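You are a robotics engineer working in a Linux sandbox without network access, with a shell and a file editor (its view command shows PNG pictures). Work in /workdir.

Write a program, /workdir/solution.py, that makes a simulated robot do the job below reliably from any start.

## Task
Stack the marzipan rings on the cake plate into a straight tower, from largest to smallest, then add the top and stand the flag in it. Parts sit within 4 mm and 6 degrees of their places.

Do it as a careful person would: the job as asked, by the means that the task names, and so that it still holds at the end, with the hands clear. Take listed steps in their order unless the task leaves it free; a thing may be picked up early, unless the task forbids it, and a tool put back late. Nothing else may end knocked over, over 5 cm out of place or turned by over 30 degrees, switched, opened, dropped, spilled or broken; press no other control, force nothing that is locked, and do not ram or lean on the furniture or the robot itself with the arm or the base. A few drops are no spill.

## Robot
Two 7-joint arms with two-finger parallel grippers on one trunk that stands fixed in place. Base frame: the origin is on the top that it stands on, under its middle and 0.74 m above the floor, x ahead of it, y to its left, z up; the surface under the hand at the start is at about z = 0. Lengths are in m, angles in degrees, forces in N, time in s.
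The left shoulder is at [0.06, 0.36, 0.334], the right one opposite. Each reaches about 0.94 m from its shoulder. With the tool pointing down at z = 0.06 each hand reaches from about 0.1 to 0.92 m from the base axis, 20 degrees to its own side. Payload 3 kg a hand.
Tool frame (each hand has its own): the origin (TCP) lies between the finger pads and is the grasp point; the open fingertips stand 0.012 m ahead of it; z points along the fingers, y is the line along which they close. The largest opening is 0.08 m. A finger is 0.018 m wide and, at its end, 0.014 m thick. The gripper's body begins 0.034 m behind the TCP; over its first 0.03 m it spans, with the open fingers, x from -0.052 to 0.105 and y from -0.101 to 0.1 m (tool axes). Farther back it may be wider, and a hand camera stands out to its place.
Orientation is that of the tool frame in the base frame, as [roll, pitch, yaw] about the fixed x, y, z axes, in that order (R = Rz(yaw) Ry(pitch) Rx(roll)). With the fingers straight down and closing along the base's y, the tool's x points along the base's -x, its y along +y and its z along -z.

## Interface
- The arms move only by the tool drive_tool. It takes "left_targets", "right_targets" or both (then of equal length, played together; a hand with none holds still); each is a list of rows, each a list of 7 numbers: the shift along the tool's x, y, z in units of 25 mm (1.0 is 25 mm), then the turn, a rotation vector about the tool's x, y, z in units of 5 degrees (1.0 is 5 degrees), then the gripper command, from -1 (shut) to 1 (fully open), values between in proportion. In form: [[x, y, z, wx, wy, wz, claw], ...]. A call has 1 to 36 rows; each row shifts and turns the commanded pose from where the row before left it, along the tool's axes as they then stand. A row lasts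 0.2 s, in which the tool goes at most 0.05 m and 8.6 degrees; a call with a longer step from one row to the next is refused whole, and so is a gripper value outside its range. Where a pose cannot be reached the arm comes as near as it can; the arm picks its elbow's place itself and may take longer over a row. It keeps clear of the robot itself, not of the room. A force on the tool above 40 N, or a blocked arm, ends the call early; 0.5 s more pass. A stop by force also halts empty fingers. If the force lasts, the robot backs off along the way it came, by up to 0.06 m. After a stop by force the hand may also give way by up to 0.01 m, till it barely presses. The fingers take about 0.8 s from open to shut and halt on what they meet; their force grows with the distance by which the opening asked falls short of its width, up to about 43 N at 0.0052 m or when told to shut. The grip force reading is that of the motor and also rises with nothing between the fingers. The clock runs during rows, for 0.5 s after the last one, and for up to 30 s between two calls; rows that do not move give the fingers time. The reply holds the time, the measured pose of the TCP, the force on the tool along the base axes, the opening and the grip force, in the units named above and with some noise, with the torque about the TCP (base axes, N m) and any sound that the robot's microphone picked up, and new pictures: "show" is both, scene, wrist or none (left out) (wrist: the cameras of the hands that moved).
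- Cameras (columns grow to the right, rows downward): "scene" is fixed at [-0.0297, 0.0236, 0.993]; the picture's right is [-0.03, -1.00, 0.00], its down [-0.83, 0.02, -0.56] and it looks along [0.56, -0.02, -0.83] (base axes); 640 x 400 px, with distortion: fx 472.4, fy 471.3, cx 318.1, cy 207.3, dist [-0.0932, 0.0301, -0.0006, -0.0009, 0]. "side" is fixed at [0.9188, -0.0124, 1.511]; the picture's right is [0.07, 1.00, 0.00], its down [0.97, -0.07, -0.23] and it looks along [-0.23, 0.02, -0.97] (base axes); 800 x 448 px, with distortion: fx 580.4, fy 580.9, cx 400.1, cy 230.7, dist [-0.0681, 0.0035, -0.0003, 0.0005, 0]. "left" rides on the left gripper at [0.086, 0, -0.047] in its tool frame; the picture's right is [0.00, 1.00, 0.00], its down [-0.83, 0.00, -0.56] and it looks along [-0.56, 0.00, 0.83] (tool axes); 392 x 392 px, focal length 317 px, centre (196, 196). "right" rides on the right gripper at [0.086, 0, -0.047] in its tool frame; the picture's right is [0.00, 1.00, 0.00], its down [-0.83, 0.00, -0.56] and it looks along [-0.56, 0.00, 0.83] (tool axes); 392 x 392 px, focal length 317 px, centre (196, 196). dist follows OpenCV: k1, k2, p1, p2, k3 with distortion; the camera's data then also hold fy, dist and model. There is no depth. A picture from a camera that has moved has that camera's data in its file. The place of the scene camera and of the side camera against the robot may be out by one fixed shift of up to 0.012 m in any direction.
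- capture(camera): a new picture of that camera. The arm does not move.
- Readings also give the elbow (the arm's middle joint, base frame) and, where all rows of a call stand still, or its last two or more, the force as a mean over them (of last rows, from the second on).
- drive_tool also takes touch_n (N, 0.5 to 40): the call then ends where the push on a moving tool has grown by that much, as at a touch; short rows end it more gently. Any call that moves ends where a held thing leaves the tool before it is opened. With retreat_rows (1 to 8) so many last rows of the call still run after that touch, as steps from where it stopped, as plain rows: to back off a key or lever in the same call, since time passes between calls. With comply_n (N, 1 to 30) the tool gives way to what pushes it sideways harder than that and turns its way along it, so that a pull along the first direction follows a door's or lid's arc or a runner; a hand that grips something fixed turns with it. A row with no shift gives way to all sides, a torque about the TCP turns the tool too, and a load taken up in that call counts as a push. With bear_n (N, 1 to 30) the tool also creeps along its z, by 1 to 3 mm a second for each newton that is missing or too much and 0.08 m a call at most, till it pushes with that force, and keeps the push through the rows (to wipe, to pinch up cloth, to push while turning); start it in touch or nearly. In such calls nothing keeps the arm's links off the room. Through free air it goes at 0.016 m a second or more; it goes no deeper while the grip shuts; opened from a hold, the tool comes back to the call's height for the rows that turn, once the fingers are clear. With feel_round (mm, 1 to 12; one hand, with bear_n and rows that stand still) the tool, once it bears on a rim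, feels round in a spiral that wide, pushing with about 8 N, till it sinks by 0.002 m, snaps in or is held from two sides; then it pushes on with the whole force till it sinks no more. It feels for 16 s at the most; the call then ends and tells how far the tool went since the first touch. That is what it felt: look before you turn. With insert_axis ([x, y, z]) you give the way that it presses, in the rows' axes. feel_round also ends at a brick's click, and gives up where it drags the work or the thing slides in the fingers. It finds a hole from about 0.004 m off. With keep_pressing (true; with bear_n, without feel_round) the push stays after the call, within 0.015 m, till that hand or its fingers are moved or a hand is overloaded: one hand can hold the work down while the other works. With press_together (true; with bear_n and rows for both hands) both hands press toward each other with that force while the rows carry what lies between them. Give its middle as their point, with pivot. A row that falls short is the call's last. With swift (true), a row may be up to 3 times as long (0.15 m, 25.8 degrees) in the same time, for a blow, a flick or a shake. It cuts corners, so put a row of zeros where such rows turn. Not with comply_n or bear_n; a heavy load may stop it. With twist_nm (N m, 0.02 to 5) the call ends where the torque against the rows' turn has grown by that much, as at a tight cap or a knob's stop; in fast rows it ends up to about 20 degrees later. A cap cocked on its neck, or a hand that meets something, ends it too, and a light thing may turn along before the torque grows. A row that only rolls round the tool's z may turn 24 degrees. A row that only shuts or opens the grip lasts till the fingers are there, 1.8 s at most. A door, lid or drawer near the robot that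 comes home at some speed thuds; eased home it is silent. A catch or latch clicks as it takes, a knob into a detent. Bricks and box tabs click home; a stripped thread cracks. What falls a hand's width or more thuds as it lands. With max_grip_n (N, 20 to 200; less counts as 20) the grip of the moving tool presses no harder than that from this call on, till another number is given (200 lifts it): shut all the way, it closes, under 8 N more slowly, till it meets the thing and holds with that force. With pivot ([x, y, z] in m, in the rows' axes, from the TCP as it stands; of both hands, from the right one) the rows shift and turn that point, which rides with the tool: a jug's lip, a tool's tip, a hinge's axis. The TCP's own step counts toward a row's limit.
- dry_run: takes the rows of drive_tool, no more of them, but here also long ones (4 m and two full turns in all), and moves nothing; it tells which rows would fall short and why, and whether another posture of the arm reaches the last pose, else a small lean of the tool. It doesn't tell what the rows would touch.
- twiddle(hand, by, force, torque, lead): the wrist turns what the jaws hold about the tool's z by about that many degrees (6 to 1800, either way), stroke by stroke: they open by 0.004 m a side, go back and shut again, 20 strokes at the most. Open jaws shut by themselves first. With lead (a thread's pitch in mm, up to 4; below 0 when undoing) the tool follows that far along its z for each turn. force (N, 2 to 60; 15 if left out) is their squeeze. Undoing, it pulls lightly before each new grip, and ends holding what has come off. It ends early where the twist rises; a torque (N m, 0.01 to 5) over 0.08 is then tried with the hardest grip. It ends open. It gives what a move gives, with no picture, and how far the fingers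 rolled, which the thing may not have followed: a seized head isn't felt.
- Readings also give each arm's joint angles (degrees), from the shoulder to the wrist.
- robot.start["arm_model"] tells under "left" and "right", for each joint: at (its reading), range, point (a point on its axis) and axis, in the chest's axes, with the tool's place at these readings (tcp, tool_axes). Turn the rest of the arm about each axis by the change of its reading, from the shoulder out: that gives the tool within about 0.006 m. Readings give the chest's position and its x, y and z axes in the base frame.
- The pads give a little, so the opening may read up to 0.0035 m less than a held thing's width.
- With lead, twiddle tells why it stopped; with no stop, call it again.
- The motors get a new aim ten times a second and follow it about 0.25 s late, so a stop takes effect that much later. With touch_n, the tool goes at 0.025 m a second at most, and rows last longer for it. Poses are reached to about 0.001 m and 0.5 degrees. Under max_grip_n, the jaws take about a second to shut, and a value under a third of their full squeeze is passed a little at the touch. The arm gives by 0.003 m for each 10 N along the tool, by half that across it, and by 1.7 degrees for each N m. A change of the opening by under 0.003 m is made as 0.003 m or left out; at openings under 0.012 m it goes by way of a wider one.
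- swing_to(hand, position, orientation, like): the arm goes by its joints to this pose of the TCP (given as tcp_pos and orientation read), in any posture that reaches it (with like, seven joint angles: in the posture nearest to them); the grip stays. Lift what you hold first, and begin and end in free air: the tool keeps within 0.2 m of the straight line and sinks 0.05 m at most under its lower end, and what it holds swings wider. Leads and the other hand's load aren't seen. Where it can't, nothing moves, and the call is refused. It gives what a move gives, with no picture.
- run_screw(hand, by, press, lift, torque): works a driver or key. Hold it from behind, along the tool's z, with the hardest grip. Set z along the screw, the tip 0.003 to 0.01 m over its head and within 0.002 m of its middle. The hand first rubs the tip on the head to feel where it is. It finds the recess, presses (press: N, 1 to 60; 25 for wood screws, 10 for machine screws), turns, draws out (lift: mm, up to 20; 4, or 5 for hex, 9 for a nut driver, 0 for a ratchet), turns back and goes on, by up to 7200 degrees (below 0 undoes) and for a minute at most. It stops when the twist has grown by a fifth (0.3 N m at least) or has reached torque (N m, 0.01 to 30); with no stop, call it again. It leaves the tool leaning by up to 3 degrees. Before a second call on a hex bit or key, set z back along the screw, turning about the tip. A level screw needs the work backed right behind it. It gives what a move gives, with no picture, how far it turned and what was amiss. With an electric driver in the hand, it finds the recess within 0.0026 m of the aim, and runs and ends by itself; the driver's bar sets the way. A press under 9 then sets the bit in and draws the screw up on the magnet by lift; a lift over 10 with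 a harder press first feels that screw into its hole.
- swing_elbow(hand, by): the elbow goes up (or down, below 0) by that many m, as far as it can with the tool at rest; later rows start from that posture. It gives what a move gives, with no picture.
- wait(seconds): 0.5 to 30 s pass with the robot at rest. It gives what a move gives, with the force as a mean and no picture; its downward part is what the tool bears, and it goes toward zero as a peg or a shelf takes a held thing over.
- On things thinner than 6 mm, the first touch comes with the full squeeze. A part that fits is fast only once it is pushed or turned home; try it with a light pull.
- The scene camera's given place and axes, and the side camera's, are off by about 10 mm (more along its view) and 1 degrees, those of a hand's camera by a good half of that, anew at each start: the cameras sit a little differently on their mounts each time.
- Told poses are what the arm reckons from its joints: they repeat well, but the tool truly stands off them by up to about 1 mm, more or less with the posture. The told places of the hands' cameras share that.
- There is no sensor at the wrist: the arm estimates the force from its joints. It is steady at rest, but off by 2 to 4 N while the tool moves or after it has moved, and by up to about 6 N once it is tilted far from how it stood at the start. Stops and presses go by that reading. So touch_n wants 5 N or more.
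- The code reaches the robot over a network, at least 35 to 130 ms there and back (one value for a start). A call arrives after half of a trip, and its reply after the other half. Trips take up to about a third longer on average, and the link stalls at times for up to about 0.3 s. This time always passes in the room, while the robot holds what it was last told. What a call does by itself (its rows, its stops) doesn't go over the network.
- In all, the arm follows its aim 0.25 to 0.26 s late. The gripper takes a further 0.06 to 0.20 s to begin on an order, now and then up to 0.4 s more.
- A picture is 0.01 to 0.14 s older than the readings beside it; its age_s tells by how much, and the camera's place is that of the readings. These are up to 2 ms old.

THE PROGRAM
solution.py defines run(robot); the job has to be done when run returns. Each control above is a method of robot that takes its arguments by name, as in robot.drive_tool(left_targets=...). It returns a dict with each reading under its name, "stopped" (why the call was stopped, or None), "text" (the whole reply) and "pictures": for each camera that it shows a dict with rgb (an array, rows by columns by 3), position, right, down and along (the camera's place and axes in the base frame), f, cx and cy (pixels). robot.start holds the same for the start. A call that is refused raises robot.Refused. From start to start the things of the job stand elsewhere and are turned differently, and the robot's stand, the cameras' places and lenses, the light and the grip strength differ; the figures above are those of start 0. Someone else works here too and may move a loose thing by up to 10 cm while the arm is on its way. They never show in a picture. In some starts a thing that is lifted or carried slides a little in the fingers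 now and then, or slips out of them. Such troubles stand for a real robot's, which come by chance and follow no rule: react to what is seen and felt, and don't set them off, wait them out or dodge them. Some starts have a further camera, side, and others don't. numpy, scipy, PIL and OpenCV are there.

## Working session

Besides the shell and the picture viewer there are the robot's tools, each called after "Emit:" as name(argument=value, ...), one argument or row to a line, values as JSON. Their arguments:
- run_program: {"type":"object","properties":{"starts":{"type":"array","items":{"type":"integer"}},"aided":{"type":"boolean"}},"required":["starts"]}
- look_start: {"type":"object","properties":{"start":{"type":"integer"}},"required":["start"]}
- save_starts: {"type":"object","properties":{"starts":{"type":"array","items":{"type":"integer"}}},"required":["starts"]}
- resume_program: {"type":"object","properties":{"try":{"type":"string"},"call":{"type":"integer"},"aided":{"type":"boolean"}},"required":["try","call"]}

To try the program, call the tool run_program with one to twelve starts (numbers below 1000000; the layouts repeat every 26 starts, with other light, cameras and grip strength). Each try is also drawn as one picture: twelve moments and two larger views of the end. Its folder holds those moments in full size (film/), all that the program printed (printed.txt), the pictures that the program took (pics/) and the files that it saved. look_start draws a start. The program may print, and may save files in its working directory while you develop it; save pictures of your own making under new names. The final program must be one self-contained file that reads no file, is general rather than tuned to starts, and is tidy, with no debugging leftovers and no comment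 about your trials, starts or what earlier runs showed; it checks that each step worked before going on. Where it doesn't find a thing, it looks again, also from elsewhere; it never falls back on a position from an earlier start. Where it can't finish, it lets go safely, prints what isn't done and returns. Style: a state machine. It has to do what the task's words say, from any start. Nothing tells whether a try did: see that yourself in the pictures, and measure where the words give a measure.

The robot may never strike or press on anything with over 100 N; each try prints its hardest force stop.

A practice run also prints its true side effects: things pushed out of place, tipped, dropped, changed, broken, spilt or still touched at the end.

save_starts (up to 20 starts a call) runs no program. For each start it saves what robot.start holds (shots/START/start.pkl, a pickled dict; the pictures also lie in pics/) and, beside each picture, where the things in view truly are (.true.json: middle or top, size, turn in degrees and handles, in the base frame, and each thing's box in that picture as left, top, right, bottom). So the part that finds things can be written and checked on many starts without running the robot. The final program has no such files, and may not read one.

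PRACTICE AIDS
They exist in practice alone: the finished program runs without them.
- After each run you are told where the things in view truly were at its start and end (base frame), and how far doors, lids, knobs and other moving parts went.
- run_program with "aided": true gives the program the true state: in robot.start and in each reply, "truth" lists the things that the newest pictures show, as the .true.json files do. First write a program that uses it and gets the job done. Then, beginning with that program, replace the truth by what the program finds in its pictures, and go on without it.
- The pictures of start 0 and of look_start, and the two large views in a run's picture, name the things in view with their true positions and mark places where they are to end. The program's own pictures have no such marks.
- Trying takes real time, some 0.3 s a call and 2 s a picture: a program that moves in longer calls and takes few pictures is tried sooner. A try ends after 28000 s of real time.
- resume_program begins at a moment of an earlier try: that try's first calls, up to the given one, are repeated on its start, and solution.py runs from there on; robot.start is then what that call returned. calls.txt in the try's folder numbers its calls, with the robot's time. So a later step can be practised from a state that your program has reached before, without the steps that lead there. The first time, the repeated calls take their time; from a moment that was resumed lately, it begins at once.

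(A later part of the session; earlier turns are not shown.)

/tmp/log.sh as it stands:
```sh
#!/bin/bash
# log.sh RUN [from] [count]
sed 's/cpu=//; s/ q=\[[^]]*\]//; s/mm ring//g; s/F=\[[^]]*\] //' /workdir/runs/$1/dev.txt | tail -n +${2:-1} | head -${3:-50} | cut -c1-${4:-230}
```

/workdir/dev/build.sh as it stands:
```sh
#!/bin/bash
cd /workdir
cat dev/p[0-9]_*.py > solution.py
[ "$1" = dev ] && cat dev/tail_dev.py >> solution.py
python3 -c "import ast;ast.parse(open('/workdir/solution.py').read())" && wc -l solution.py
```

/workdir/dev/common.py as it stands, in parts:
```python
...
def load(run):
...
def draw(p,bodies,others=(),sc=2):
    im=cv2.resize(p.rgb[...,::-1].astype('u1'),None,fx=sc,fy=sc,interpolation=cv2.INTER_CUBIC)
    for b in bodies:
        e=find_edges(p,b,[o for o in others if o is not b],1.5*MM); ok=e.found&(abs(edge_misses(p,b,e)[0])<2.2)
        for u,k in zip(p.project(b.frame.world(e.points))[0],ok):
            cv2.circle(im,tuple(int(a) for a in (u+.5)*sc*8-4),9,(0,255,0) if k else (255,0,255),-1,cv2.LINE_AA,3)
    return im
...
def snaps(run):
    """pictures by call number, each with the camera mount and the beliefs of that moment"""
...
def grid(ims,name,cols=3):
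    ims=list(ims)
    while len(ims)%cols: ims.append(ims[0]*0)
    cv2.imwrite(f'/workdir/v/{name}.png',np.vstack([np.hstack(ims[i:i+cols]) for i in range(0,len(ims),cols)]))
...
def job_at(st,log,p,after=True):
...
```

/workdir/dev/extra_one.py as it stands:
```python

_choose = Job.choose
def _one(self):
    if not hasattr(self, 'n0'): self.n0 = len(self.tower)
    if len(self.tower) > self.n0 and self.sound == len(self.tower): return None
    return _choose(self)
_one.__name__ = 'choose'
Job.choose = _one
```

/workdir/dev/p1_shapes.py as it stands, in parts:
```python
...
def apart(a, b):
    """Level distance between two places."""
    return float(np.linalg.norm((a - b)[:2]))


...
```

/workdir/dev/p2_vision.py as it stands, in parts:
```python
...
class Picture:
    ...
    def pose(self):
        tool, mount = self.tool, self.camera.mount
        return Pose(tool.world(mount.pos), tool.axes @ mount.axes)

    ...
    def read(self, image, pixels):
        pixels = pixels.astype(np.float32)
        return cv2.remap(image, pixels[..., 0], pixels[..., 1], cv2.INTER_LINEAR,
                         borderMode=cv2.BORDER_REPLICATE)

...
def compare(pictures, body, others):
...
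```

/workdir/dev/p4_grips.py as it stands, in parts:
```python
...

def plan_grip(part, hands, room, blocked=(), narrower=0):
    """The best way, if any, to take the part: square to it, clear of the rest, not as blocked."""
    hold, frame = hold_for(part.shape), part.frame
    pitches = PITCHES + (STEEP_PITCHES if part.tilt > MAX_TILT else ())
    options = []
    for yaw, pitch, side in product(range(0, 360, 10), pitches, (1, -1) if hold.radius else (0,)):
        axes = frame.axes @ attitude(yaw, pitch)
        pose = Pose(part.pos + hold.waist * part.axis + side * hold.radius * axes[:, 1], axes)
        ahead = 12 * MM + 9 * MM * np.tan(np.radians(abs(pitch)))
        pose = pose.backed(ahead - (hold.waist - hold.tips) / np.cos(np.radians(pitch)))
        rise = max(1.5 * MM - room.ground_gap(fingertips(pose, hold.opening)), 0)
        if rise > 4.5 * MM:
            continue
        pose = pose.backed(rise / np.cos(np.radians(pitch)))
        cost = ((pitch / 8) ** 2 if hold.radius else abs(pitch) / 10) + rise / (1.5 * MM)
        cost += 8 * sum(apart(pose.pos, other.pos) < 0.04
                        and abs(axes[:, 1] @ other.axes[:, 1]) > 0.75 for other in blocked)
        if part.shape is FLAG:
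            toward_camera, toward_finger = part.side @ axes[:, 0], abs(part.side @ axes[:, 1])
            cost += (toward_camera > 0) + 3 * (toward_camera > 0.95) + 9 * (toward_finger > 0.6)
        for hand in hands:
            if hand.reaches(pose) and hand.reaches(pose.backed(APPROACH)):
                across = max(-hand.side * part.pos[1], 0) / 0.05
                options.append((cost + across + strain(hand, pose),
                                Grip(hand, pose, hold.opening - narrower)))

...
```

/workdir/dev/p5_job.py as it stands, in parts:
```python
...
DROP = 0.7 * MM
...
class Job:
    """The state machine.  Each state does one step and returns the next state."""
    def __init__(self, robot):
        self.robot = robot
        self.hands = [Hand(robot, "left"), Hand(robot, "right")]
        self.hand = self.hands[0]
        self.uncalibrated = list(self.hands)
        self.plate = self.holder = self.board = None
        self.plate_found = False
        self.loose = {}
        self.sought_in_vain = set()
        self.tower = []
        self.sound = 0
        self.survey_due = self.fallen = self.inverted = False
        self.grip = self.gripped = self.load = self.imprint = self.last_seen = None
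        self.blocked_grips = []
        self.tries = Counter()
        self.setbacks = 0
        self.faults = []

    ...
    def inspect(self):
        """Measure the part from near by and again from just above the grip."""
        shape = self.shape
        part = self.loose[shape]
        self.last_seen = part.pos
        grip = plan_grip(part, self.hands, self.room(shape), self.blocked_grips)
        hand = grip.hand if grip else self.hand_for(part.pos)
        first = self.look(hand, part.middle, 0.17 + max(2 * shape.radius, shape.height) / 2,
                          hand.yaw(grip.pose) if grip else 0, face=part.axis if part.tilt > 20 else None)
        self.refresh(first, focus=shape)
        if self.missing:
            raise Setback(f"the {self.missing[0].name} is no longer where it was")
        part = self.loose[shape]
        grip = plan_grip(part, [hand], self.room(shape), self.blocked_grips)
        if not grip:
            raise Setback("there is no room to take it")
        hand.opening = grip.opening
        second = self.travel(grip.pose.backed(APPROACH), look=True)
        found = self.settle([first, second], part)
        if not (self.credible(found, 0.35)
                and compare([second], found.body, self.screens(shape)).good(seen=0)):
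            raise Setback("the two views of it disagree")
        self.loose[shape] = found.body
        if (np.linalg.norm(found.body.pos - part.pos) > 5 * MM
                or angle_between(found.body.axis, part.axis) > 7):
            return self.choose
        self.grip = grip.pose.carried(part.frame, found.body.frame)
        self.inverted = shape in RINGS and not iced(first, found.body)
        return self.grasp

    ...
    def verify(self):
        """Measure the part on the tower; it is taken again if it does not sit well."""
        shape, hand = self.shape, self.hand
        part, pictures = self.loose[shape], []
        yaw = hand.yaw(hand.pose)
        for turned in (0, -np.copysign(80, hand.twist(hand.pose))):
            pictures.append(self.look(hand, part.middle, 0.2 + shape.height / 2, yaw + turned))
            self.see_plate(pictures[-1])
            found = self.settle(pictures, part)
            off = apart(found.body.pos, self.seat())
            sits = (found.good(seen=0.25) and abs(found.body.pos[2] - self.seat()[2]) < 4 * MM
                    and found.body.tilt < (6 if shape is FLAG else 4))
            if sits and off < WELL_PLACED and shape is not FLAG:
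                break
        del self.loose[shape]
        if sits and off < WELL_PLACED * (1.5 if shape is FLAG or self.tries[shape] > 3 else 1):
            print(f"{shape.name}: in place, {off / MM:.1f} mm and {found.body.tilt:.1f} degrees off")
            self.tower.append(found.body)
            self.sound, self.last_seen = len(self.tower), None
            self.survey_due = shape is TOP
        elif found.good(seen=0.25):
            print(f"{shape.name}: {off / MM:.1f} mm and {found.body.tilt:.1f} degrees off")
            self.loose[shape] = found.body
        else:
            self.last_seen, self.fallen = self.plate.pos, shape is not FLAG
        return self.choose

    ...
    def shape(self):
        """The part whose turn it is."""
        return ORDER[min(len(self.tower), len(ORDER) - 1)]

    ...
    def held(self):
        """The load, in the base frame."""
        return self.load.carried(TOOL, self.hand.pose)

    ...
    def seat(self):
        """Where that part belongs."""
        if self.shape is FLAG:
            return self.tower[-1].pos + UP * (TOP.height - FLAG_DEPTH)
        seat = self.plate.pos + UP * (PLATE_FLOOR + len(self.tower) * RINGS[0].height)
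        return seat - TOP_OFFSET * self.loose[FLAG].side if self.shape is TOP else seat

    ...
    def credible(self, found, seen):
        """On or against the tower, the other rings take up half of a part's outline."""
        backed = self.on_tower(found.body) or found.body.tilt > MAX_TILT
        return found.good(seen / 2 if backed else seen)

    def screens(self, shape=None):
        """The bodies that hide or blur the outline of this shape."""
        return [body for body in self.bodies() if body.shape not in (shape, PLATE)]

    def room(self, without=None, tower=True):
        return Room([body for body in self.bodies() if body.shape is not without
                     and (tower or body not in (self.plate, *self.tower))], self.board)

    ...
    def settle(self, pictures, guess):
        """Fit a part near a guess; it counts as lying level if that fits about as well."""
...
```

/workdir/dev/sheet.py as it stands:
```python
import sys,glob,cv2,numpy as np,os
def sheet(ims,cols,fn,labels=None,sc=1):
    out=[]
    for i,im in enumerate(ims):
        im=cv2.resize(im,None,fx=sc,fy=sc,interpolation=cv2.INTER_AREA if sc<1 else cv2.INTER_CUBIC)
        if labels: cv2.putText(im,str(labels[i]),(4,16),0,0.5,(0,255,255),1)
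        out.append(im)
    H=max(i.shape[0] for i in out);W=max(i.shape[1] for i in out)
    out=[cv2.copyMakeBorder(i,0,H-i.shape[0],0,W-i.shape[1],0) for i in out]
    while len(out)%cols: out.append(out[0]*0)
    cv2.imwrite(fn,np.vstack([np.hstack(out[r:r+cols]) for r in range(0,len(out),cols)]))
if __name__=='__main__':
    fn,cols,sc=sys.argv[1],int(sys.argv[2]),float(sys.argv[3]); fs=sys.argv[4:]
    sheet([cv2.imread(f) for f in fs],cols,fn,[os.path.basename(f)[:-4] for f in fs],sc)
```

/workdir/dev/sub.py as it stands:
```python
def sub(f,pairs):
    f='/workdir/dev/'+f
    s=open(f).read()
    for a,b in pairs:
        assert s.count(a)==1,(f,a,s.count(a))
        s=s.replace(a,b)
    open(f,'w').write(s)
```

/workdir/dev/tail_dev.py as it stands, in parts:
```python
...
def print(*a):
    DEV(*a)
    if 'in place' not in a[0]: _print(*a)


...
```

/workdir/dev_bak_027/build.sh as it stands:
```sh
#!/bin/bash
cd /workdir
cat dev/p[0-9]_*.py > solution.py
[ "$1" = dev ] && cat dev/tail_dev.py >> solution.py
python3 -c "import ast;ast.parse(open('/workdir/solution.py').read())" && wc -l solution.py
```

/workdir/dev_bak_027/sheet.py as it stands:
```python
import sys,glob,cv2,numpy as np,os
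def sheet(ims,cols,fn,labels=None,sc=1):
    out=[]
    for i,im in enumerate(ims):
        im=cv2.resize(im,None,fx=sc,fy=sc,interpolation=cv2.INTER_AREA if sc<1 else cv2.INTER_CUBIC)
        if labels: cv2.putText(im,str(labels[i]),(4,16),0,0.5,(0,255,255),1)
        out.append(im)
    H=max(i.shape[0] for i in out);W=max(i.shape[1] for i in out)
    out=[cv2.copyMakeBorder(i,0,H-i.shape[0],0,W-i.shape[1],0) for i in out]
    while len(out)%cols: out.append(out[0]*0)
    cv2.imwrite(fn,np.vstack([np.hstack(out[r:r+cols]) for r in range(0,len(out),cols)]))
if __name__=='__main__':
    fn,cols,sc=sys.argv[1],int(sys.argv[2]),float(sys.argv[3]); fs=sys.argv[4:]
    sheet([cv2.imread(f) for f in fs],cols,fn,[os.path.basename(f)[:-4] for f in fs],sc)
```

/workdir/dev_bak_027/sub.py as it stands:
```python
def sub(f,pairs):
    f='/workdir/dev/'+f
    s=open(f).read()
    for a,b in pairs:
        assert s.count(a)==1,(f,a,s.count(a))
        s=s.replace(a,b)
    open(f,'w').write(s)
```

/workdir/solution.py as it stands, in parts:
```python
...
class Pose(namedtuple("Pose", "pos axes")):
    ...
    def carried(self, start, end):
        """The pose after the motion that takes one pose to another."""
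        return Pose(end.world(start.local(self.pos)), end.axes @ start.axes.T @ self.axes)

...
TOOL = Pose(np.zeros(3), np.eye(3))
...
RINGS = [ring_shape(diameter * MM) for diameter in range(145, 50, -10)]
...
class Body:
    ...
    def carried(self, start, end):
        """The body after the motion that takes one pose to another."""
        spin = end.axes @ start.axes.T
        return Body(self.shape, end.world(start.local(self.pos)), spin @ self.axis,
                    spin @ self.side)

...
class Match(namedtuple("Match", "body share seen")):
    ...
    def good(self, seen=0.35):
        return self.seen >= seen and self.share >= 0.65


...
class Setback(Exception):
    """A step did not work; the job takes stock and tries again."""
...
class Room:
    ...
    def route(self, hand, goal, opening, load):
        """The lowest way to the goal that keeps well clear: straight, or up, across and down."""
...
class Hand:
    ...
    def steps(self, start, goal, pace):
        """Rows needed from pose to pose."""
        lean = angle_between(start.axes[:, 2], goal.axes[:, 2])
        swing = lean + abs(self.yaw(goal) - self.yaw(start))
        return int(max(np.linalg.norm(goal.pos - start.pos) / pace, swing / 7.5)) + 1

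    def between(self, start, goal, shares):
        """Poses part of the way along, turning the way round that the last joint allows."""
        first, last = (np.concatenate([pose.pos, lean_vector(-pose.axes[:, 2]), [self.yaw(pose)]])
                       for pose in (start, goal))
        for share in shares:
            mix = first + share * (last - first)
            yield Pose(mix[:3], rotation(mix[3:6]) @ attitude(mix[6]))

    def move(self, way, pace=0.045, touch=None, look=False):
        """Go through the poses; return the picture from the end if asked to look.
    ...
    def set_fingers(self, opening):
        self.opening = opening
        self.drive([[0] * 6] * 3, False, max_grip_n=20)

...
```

```bash
cd /workdir/dev; cat > _e.py <<'EOF'
from sub import sub
sub('p4_grips.py',[("""        cost += 8 * sum(apart(pose.pos, other.pos) < 0.04
                        and abs(axes[:, 1] @ other.axes[:, 1]) > 0.75 for other in blocked)
""","""        cost += sum(8 if apart(pose.pos, other.pos) < 0.04 else 5
                    for other in failed if abs(axes[:, 1] @ other.axes[:, 1]) > 0.6)
"""),
("def plan_grip(part, hands, room, blocked=(), narrower=0):","def plan_grip(part, hands, room, failed=(), narrower=0):"),
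('square to it, clear of the rest, not as blocked.','square, clear, and across grips that failed.')])
s=open('p5_job.py').read().replace('blocked_grips','failed_grips'); open('p5_job.py','w').write(s)
sub('p5_job.py',[("""        part, pictures = self.loose[shape], []
        yaw = hand.yaw(hand.pose)
""","""        part, pictures, release = self.loose[shape], [], hand.pose
        yaw = hand.yaw(release)
"""),
("""            self.loose[shape] = found.body
        else:
            self.last_seen, self.fallen""","""            self.loose[shape] = found.body
            self.failed_grips.append(release)
        else:
            self.last_seen, self.fallen""")])
EOF
python3 _e.py; grep -n "resume" /workdir/runs/030_start74/*.txt | head -3; head -3 /workdir/runs/030_start74/dev.txt | cut -c1-200; ls /workdir/runs/026_start73; grep -n "" /workdir/runs/026_start73/dev.txt | sed -n 72,84p | cut -c1-250
```

```text
   [116] t=273.7 cpu=0.1 find_fallen/look/travel 75 mm ring l 7 p=[0.3829, 0.0444, 0.3125] o=[179.9, 5.7, 130.0] F=[0.8, 0.7, -0.4] gap=0.0801 0.2 q=[38, -18, 6, 143, 3, 50, -8] 
   [117] t=276.8 cpu=0.1 find_fallen/look/travel 75 mm ring l 12 p=[0.474, -0.0399, 0.3519] o=[-180.0, -19.7, 90.2] F=[0.5, 0.3, -0.7] gap=0.0801 0.0 q=[40, 13, 10, 97, -15, 86, -37] 
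   [118] t=279.8 cpu=0.1 find_fallen/look/travel 75 mm ring l 12 p=[0.566, 0.0437, 0.3125] o=[180.0, 5.8, 49.8] F=[0.7, -0.4, 0.9] gap=0.0801 0.0 q=[23, 10, 8, 109, 5, 62, -102] 
calls.txt
dev.txt
film
film.png
log.pkl
pics
printed.txt
solution.py
72:   [62] t=171.1 cpu=0.8 search/lookouts/look/travel 115 mm ring l 7 p=[0.4565, 0.0048, 0.229] o=[179.9, -10.1, 179.9] F=[0.4, 1.0, 1.4] gap=0.0799 0.1 q=[41, 9, -1, 122, 8, 57, 35] 
73:   [63] t=175.6 cpu=0.9 survey/look/travel 115 mm ring l 15 p=[0.4239, 0.1246, 0.2002] o=[-179.8, 18.1, 115.3] F=[0.9, 1.9, 1.0] gap=0.0799 0.0 q=[42, -11, -8, 158, 25, 19, -54] 
74:   [64] t=178.2 cpu=0.1 survey/look/travel 115 mm ring l 10 p=[0.5153, 0.1325, 0.2001] o=[-180.0, 17.9, 75.2] F=[-0.5, -0.6, 1.0] gap=0.0799 0.0 q=[39, 4, -16, 135, 29, 42, -104] 
75:   [65] t=181.7 cpu=0.1 survey/look/travel 115 mm ring l 14 p=[0.6092, 0.038, 0.2002] o=[-180.0, 17.9, 14.8] F=[0.0, 0.4, 0.7] gap=0.0799 0.1 q=[37, 31, -12, 93, 19, 72, -147] 
76:survey 145 mm ring [-1.2 -1.1] 0.64 0.86
77:survey 135 mm ring [-0.3 -1. ] 0.42 0.14
78:survey 125 mm ring [-0.2 -1.4] 0.38 0.38
79:   [66] t=188.7 cpu=1.4 inspect/look/travel 115 mm ring l 25 p=[0.4295, 0.0187, 0.2221] o=[-179.9, 0.0, 159.9] F=[1.6, -1.3, -1.0] gap=0.0799 0.0 q=[66, 1, -23, 135, 1, 44, 22] 
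80:   [67] t=191.2 cpu=0.7 inspect/travel 115 mm ring l 6 p=[0.4429, -0.0336, 0.133] o=[-180.0, -0.1, 150.1] F=[0.7, -0.5, 0.1] gap=0.0481 0.0 q=[68, 19, -22, 127, 13, 36, 7] 
81:115 mm ring: the two views of it disagree
82:   [68] t=193.2 cpu=0.2 recover 115 mm ring l 6 p=[0.442, -0.0339, 0.1732] o=[180.0, -0.1, 150.0] F=[0.3, 0.1, -0.4] gap=0.0329 0.0 q=[69, 14, -24, 127, 9, 40, 10] 
83:   [69] t=195.7 cpu=1.0 inspect/look/travel 115 mm ring l 5 p=[0.4302, 0.0296, 0.2207] o=[180.0, 0.0, 150.1] F=[-0.6, -0.1, 0.1] gap=0.0799 0.1 q=[68, 0, -26, 136, 0, 44, 12] 
84:   [70] t=198.1 cpu=0.6 inspect/travel 115 mm ring l 6 p=[0.443, -0.032, 0.1338] o=[179.9, -0.2, 150.0] F=[0.4, 1.0, -0.7] gap=0.0518 0.1 q=[69, 19, -23, 127, 13, 36, 7] 
```

```bash
cd /workdir/dev; python3 resume.py 026_start73 60 extra_one.py
```

```text
recover 115 mm ring -> search/lookouts/look/travel 115 mm ring
```

Emit:
resume_program(
  try="026_start73",
  call=60,
  aided=true,
)

```text
start 73: the program ran to its end; ended at 247 s after 28 calls; force stops 0; side effects: none; picture: runs/031_start73/film.png
truly, at the start (base frame, m): blue-rimmed cake plate middle [0.48, 0.004, 0.02], turned 89.0 degrees; marzipan ring middle [0.392, -0.349, 0.02], turned -154.0 degrees; marzipan ring middle [0.437, 0.189, 0.02], turned 89.0 degrees; marzipan ring middle [0.606, -0.373, 0.02], turned 77.0 degrees; marzipan ring middle [0.345, 0.356, 0.017], turned 78.0 degrees; marzipan ring middle [0.423, -0.176, 0.02], turned 89.0 degrees; marzipan ring middle [0.54, 0.401, 0.02], turned -90.0 degrees; marzipan ring middle [0.578, -0.202, 0.02], turned 89.0 degrees; marzipan ring middle [0.609, 0.277, 0.02], turned 168.0 degrees; marzipan ring middle [0.682, -0.193, 0.02], turned 158.0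 degrees; marzipan ring middle [0.66, -0.084, 0.02], turned 176.0 degrees; marzipan top middle [0.664, -0.009, 0.024], turned 150.0 degrees; cake flag middle [0.65, 0.073, 0.064], turned 89.0 degrees; cake board middle [0.525, 0.003, 0.013], turned 89.0 degrees
truly, at the end (base frame, m): blue-rimmed cake plate middle [0.48, 0.004, 0.02], turned 89.0 degrees; marzipan ring middle [0.479, 0.004, 0.031], turned -155.0 degrees; marzipan ring middle [0.479, 0.004, 0.048], turned 104.0 degrees; marzipan ring middle [0.478, 0.003, 0.065], turned 75.0 degrees; marzipan ring middle [0.48, 0.006, 0.082], turned 70.0 degrees; marzipan ring middle [0.423, -0.176, 0.02], turned 89.0 degrees; marzipan ring middle [0.54, 0.401, 0.02], turned -90.0 degrees; marzipan ring middle [0.578, -0.202, 0.02], turned 89.0 degrees; marzipan ring middle [0.609, 0.277, 0.02], turned 168.0 degrees; marzipan ring middle [0.682, -0.193, 0.02], turned 158.0 degrees; marzipan ring middle [0.66, -0.084, 0.02], turned 176.0 degrees; marzipan top middle [0.664, -0.009, 0.024], turned 150.0 degrees; cake flag middle [0.65, 0.073, 0.064], turned 89.0 degrees; cake board middle [0.525, 0.003, 0.013], turned 89.0 degrees; ring cake leaflet middle [0.184, 0.025, 0.133], turned 83.0 degrees
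truly, parts that move: settle lid turns from 0 (shut) to 97 (open) degrees: -0 at the start, -0 to -0 on the way, -0 at the end
115 mm ring: the two views of it disagree
115 mm ring: the two views of it disagree
```

```bash
cd /workdir; sed -i 's/| cut -c1-${4:-230}/| sed "s|look\/travel|L|; s|t=\\([0-9]*\\)\\.[0-9] |t=\\1 |" | cut -c1-${4:-230}/' /tmp/log.sh; /tmp/log.sh 031_start73 1 60 210
```

```text
   [61] t=167 0.1 find_fallen/L 115  l 15 p=[0.3876, 0.1136, 0.2783] o=[-179.8, 6.0, 129.9] gap=0.0799 0.0 
   [62] t=170 0.1 find_fallen/L 115  l 12 p=[0.4796, 0.0289, 0.3153] o=[179.8, -20.2, 90.4] gap=0.0799 0.1 
   [63] t=173 0.1 find_fallen/L 115  l 12 p=[0.5717, 0.1122, 0.2783] o=[-179.9, 6.0, 49.8] gap=0.0799 0.1 
   [64] t=178 0.1 find_fallen/look/use/travel 115  l 22 p=[0.6603, 0.4607, 0.3333] o=[-179.7, 0.0, 179.9] gap=0.0799 0.0 
   [65] t=181 0.1 find_fallen/L 115  r 14 p=[0.3878, -0.1043, 0.2804] o=[-180.0, 5.8, -129.9] gap=0.0799 0.1 
   [66] t=184 0.1 find_fallen/L 115  r 12 p=[0.4798, -0.0188, 0.3179] o=[-179.8, -19.8, -90.2] gap=0.0799 0.0 
   [67] t=187 0.1 find_fallen/L 115  r 12 p=[0.5705, -0.1048, 0.2808] o=[179.9, 5.7, -50.0] gap=0.0799 0.2 
tumbled [ 0.528 -0.009  0.075] [ 0.72 -0.18  0.68] 0.44 3404
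   [68] t=194 2.9 survey/L 115  r 14 p=[0.4223, -0.1158, 0.2025] o=[180.0, 18.0, -114.8] gap=0.0799 0.0 
   [69] t=196 0.1 survey/L 115  r 10 p=[0.514, -0.1245, 0.2027] o=[-180.0, 18.1, -75.0] gap=0.0799 0.0 
   [70] t=200 0.1 survey/L 115  r 14 p=[0.6077, -0.0307, 0.2024] o=[179.9, 18.1, -15.2] gap=0.0799 0.1 
survey 145  [-1.4  0.7] 0.78 0.88
survey 135  [-1.6  0.8] 0.5 0.08
survey 125  [-1.2 -0.6] 0.87 1.0
   [71] t=204 0.8 inspect/L 115  r 12 p=[0.5498, -0.0454, 0.2169] o=[-179.6, 0.2, -59.8] gap=0.0799 0.1 
   [72] t=208 0.4 inspect/travel 115  r 15 p=[0.5306, -0.0137, 0.145] o=[133.8, 3.0, -101.4] gap=0.0329 0.0 
115 : the two views of it disagree
   [73] t=210 0.1 recover 115  r 6 p=[0.5585, -0.0211, 0.1725] o=[133.8, 3.0, -101.4] gap=0.0329 0.1 
   [74] t=214 0.4 inspect/L 115  r 15 p=[0.5496, -0.0455, 0.2166] o=[180.0, 0.0, -60.2] gap=0.0799 0.1 
   [75] t=218 0.4 inspect/travel 115  r 15 p=[0.5311, -0.0139, 0.144] o=[134.5, 3.2, -101.3] gap=0.0329 0.1 
115 : the two views of it disagree
   [76] t=220 0.1 recover 115  r 5 p=[0.5588, -0.0215, 0.1724] o=[134.5, 3.2, -101.3] gap=0.0329 0.1 
   [77] t=223 0.3 inspect/L 115  r 15 p=[0.5489, -0.0454, 0.2161] o=[-179.8, 0.2, -60.2] gap=0.0799 0.0 
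   [78] t=227 0.4 inspect/travel 115  r 15 p=[0.5317, -0.0141, 0.1451] o=[133.8, 3.2, -101.3] gap=0.0329 0.1 
   [79] t=230 0.1 grasp/take 115  r 11 p=[0.5011, -0.0066, 0.1141] o=[133.9, 2.7, -101.3] gap=0.0329 0.2 
share at grip 0.54 0.18 [-1.  -0.9 -0. ]
   [80] t=232 0.0 grasp/take 115  r 3 p=[0.501, -0.0068, 0.1135] o=[133.7, 2.7, -101.3] gap=0.0167 12.7 
   [82] t=234 0.1 grasp 115  r 5 p=[0.5144, -0.0099, 0.1455] o=[133.7, 2.7, -101.3] gap=0.0167 11.6  held true [  0.3 -48.5   6.5] tilt 47 est [ -0.  -48.    6.5]
   [83] t=238 0.1 carry/travel 115  r 16 p=[0.4324, 0.0125, 0.1439] o=[179.6, 0.0, -101.1] gap=0.0167 12.3  held true [  0.2 -48.6   6.6] tilt 1 est [ -0.  -48.    6.5]
imprint 0.981 [ 0.  -0.1  0.2] [ 0.3 -0.2  1.5]
   [84] t=240 0.1 set_down/put 115  r 6 p=[0.4324, 0.0141, 0.0994] o=[-179.9, 0.0, -101.1] gap=0.0165 11.4  held true [ -0.2 -48.4   7.5] tilt 1 est [  1.2 -48.2   6.4]
imprint 0.979 [ 1.3 -0.1  0.9] [ 0.   0.9 -0.6]
   [85] t=241 0.1 set_down/put/shift_load 115  r 4 p=[0.4323, 0.0145, 0.0895] o=[180.0, 0.0, -101.1] gap=0.0165 11.2  held true [ -0.8 -48.4   7.5] tilt 1 est [  0.9 -48.1   7.4]
   [86] t=243 0.0 set_down/put/let_go 115  r 3 p=[0.4323, 0.0145, 0.0896] o=[-179.9, 0.0, -101.1] gap=0.0294 0.1 
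   [87] t=244 0.0 set_down/put/let_go 115  r 5 p=[0.4322, 0.0151, 0.1241] o=[-179.9, 0.0, -101.1] gap=0.0294 0.1 
   [88] t=246 0.1 verify/L 115  r 6 p=[0.4738, -0.0264, 0.2087] o=[-179.9, 0.0, -101.1] gap=0.0799 0.0 
115 : in place, 1.6 mm and 0.2 degrees off
left mount [ -2.2   0.  -11.7] [-0.06  0.15 -0.07  0.    0.    0.    0.    0.    0.  ]
right mount [3.5 5.6 3.9] [-0.32  0.25  0.63  0.    0.    0.    0.    0.    0.  ]
```

View /workdir/runs/031_start73/film.png

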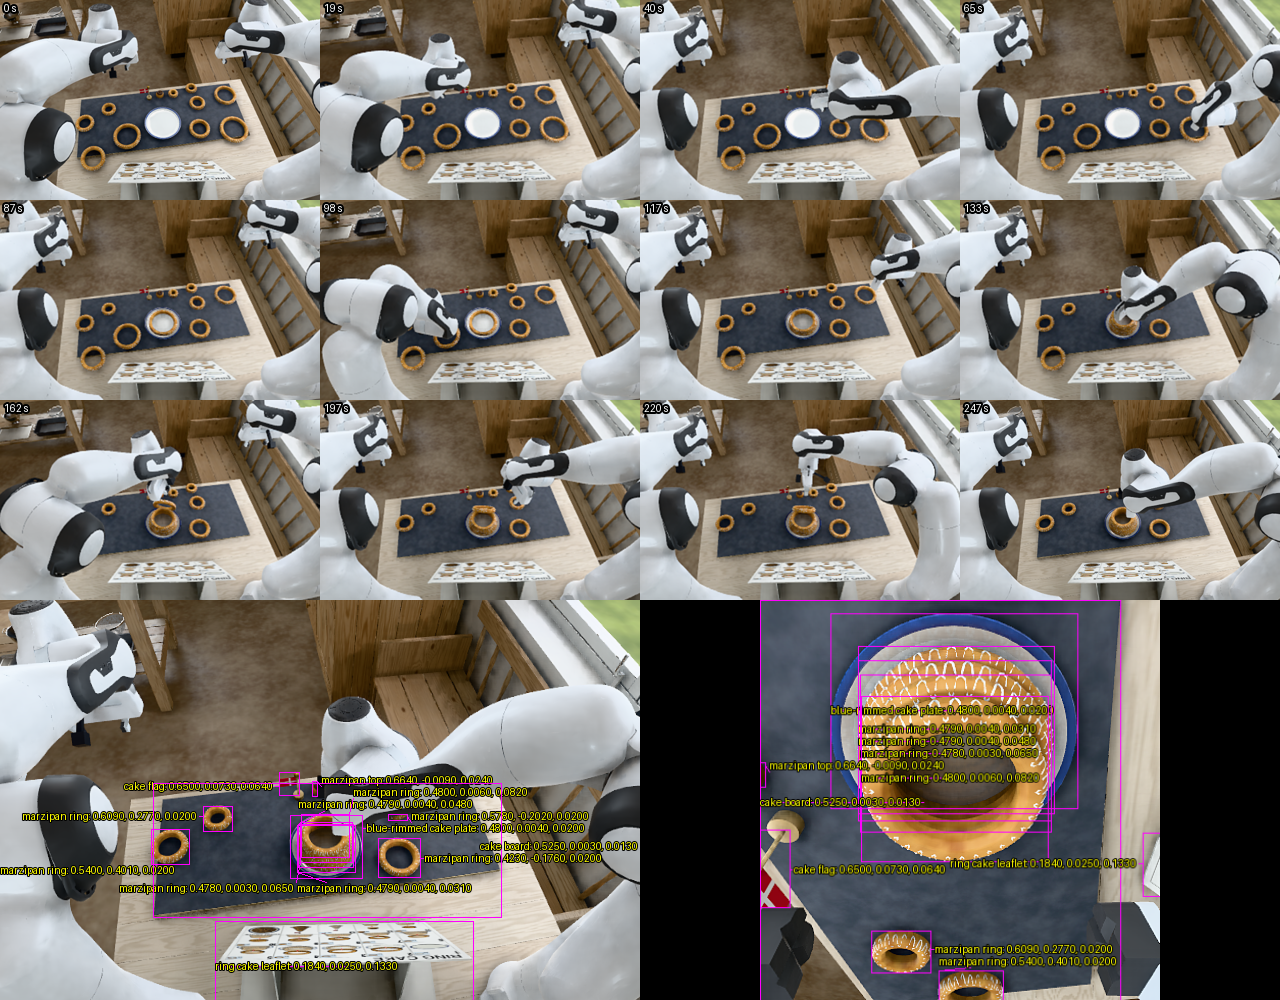

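```bash
cd /workdir/dev; cat > /tmp/t1.py <<'EOF'
exec(open('/workdir/dev/common.py').read())
run='031_start73'
P=snaps(run); st,log=pickle.load(open(f'/workdir/runs/{run}/log.pkl','rb'))
ims=[]
for a,b in ((71,72),(74,75),(77,78)):
    job=job_at(st,log,P[a]); sh=job.shape
    f=job.settle([P[a],P[b]],job.loose[sh]); c=compare([P[b]],f.body,job.screens(sh))
    print(f.share,f.seen,c.share,c.seen,f.body.pos,f.body.tilt)
    if a==71: ims+=[draw(P[k],[f.body],job.screens(sh),1.2) for k in (a,b)]
ims.append(draw(P[79],[f.body],job.screens(sh),1.2))
grid(ims,'t1')
EOF
python3 /tmp/t1.py
```

```text
0.8217391304347826 0.8984375 0.627906976744186 0.3359375 [ 0.52 -0.01  0.07] 46.602894624453995
0.8340425531914893 0.91796875 0.6153846153846154 0.35546875 [ 0.52 -0.01  0.07] 46.33754356125742
0.8675213675213675 0.9140625 0.7303370786516854 0.34765625 [ 0.52 -0.01  0.07] 46.58564631210555
```

View /workdir/v/t1.png

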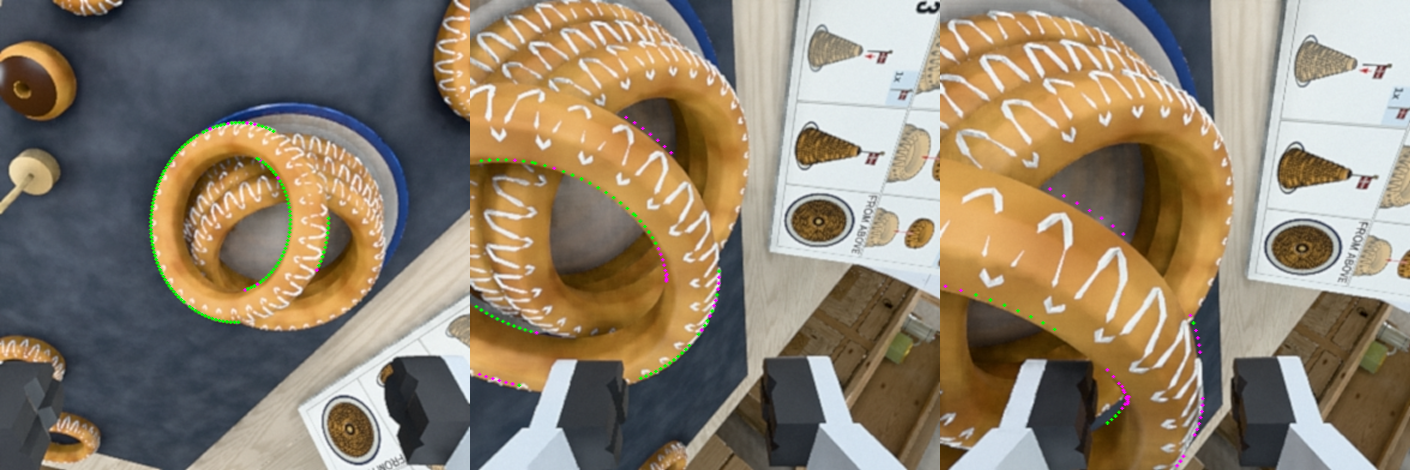

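```bash
cd /workdir/dev; cat > _e.py <<'EOF'
from sub import sub
sub('p5_job.py',[("""        if not (self.credible(found, 0.35)
                and compare([second], found.body, self.screens(shape)).good(seen=0)):
""","""        if not (self.credible(found, 0.35)
                and compare([second], found.body, self.screens(shape)).share > 0.5):
""")])
EOF
python3 _e.py
cat > extra_near.py <<'EOF'

_travel = Job.travel
_rng = None
_dropped = set()
def _dropping(self, goal, look=False):
    global _rng
    if _rng is None:
        _rng = np.random.default_rng(int(abs(self.robot.start['left_tcp_pos'][0] + self.robot.start['right_tcp_pos'][1]) * 1e4))
    hand = self.hand
    if _sys._getframe(1).f_code.co_name == 'carry' and self.shape in RINGS[1:8] and self.shape not in _dropped and _rng.random() < 0.45:
        _dropped.add(self.shape)
        way = self.room().route(hand, goal, max(hand.gap, hand.opening), self.load)
        legs = list(zip([hand.pose] + way, way))
        stops = [(k, p) for k, leg in enumerate(legs) for p in hand.between(*leg, np.linspace(0.02, 1, hand.steps(*leg, 0.004) + 1))
                 if 0.025 < apart(self.load.carried(TOOL, p).pos, self.seat()) < 0.125]
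        if stops:
            k, stop = stops[_rng.integers(len(stops))]
            hand.move(way[:k] + [stop], 0.035)
            print('TEST DROP ' + self.shape.name, np.round(self.held.pos, 3), 'from seat', round(apart(self.held.pos, self.seat()), 3))
            hand.set_fingers(hand.gap + 0.008)
            raise Setback("it slipped out of the fingers")
    return _travel(self, goal, look)
_dropping.__name__ = 'travel'
Job.travel = _dropping
_choose = Job.choose
def _one(self):
    if len(self.tower) >= 8 and self.sound == len(self.tower) and not self.survey_due: return None
    return _choose(self)
Job.choose = _one
EOF
./build.sh dev; cat extra_near.py >> ../solution.py
```

```text
1904 solution.py
```

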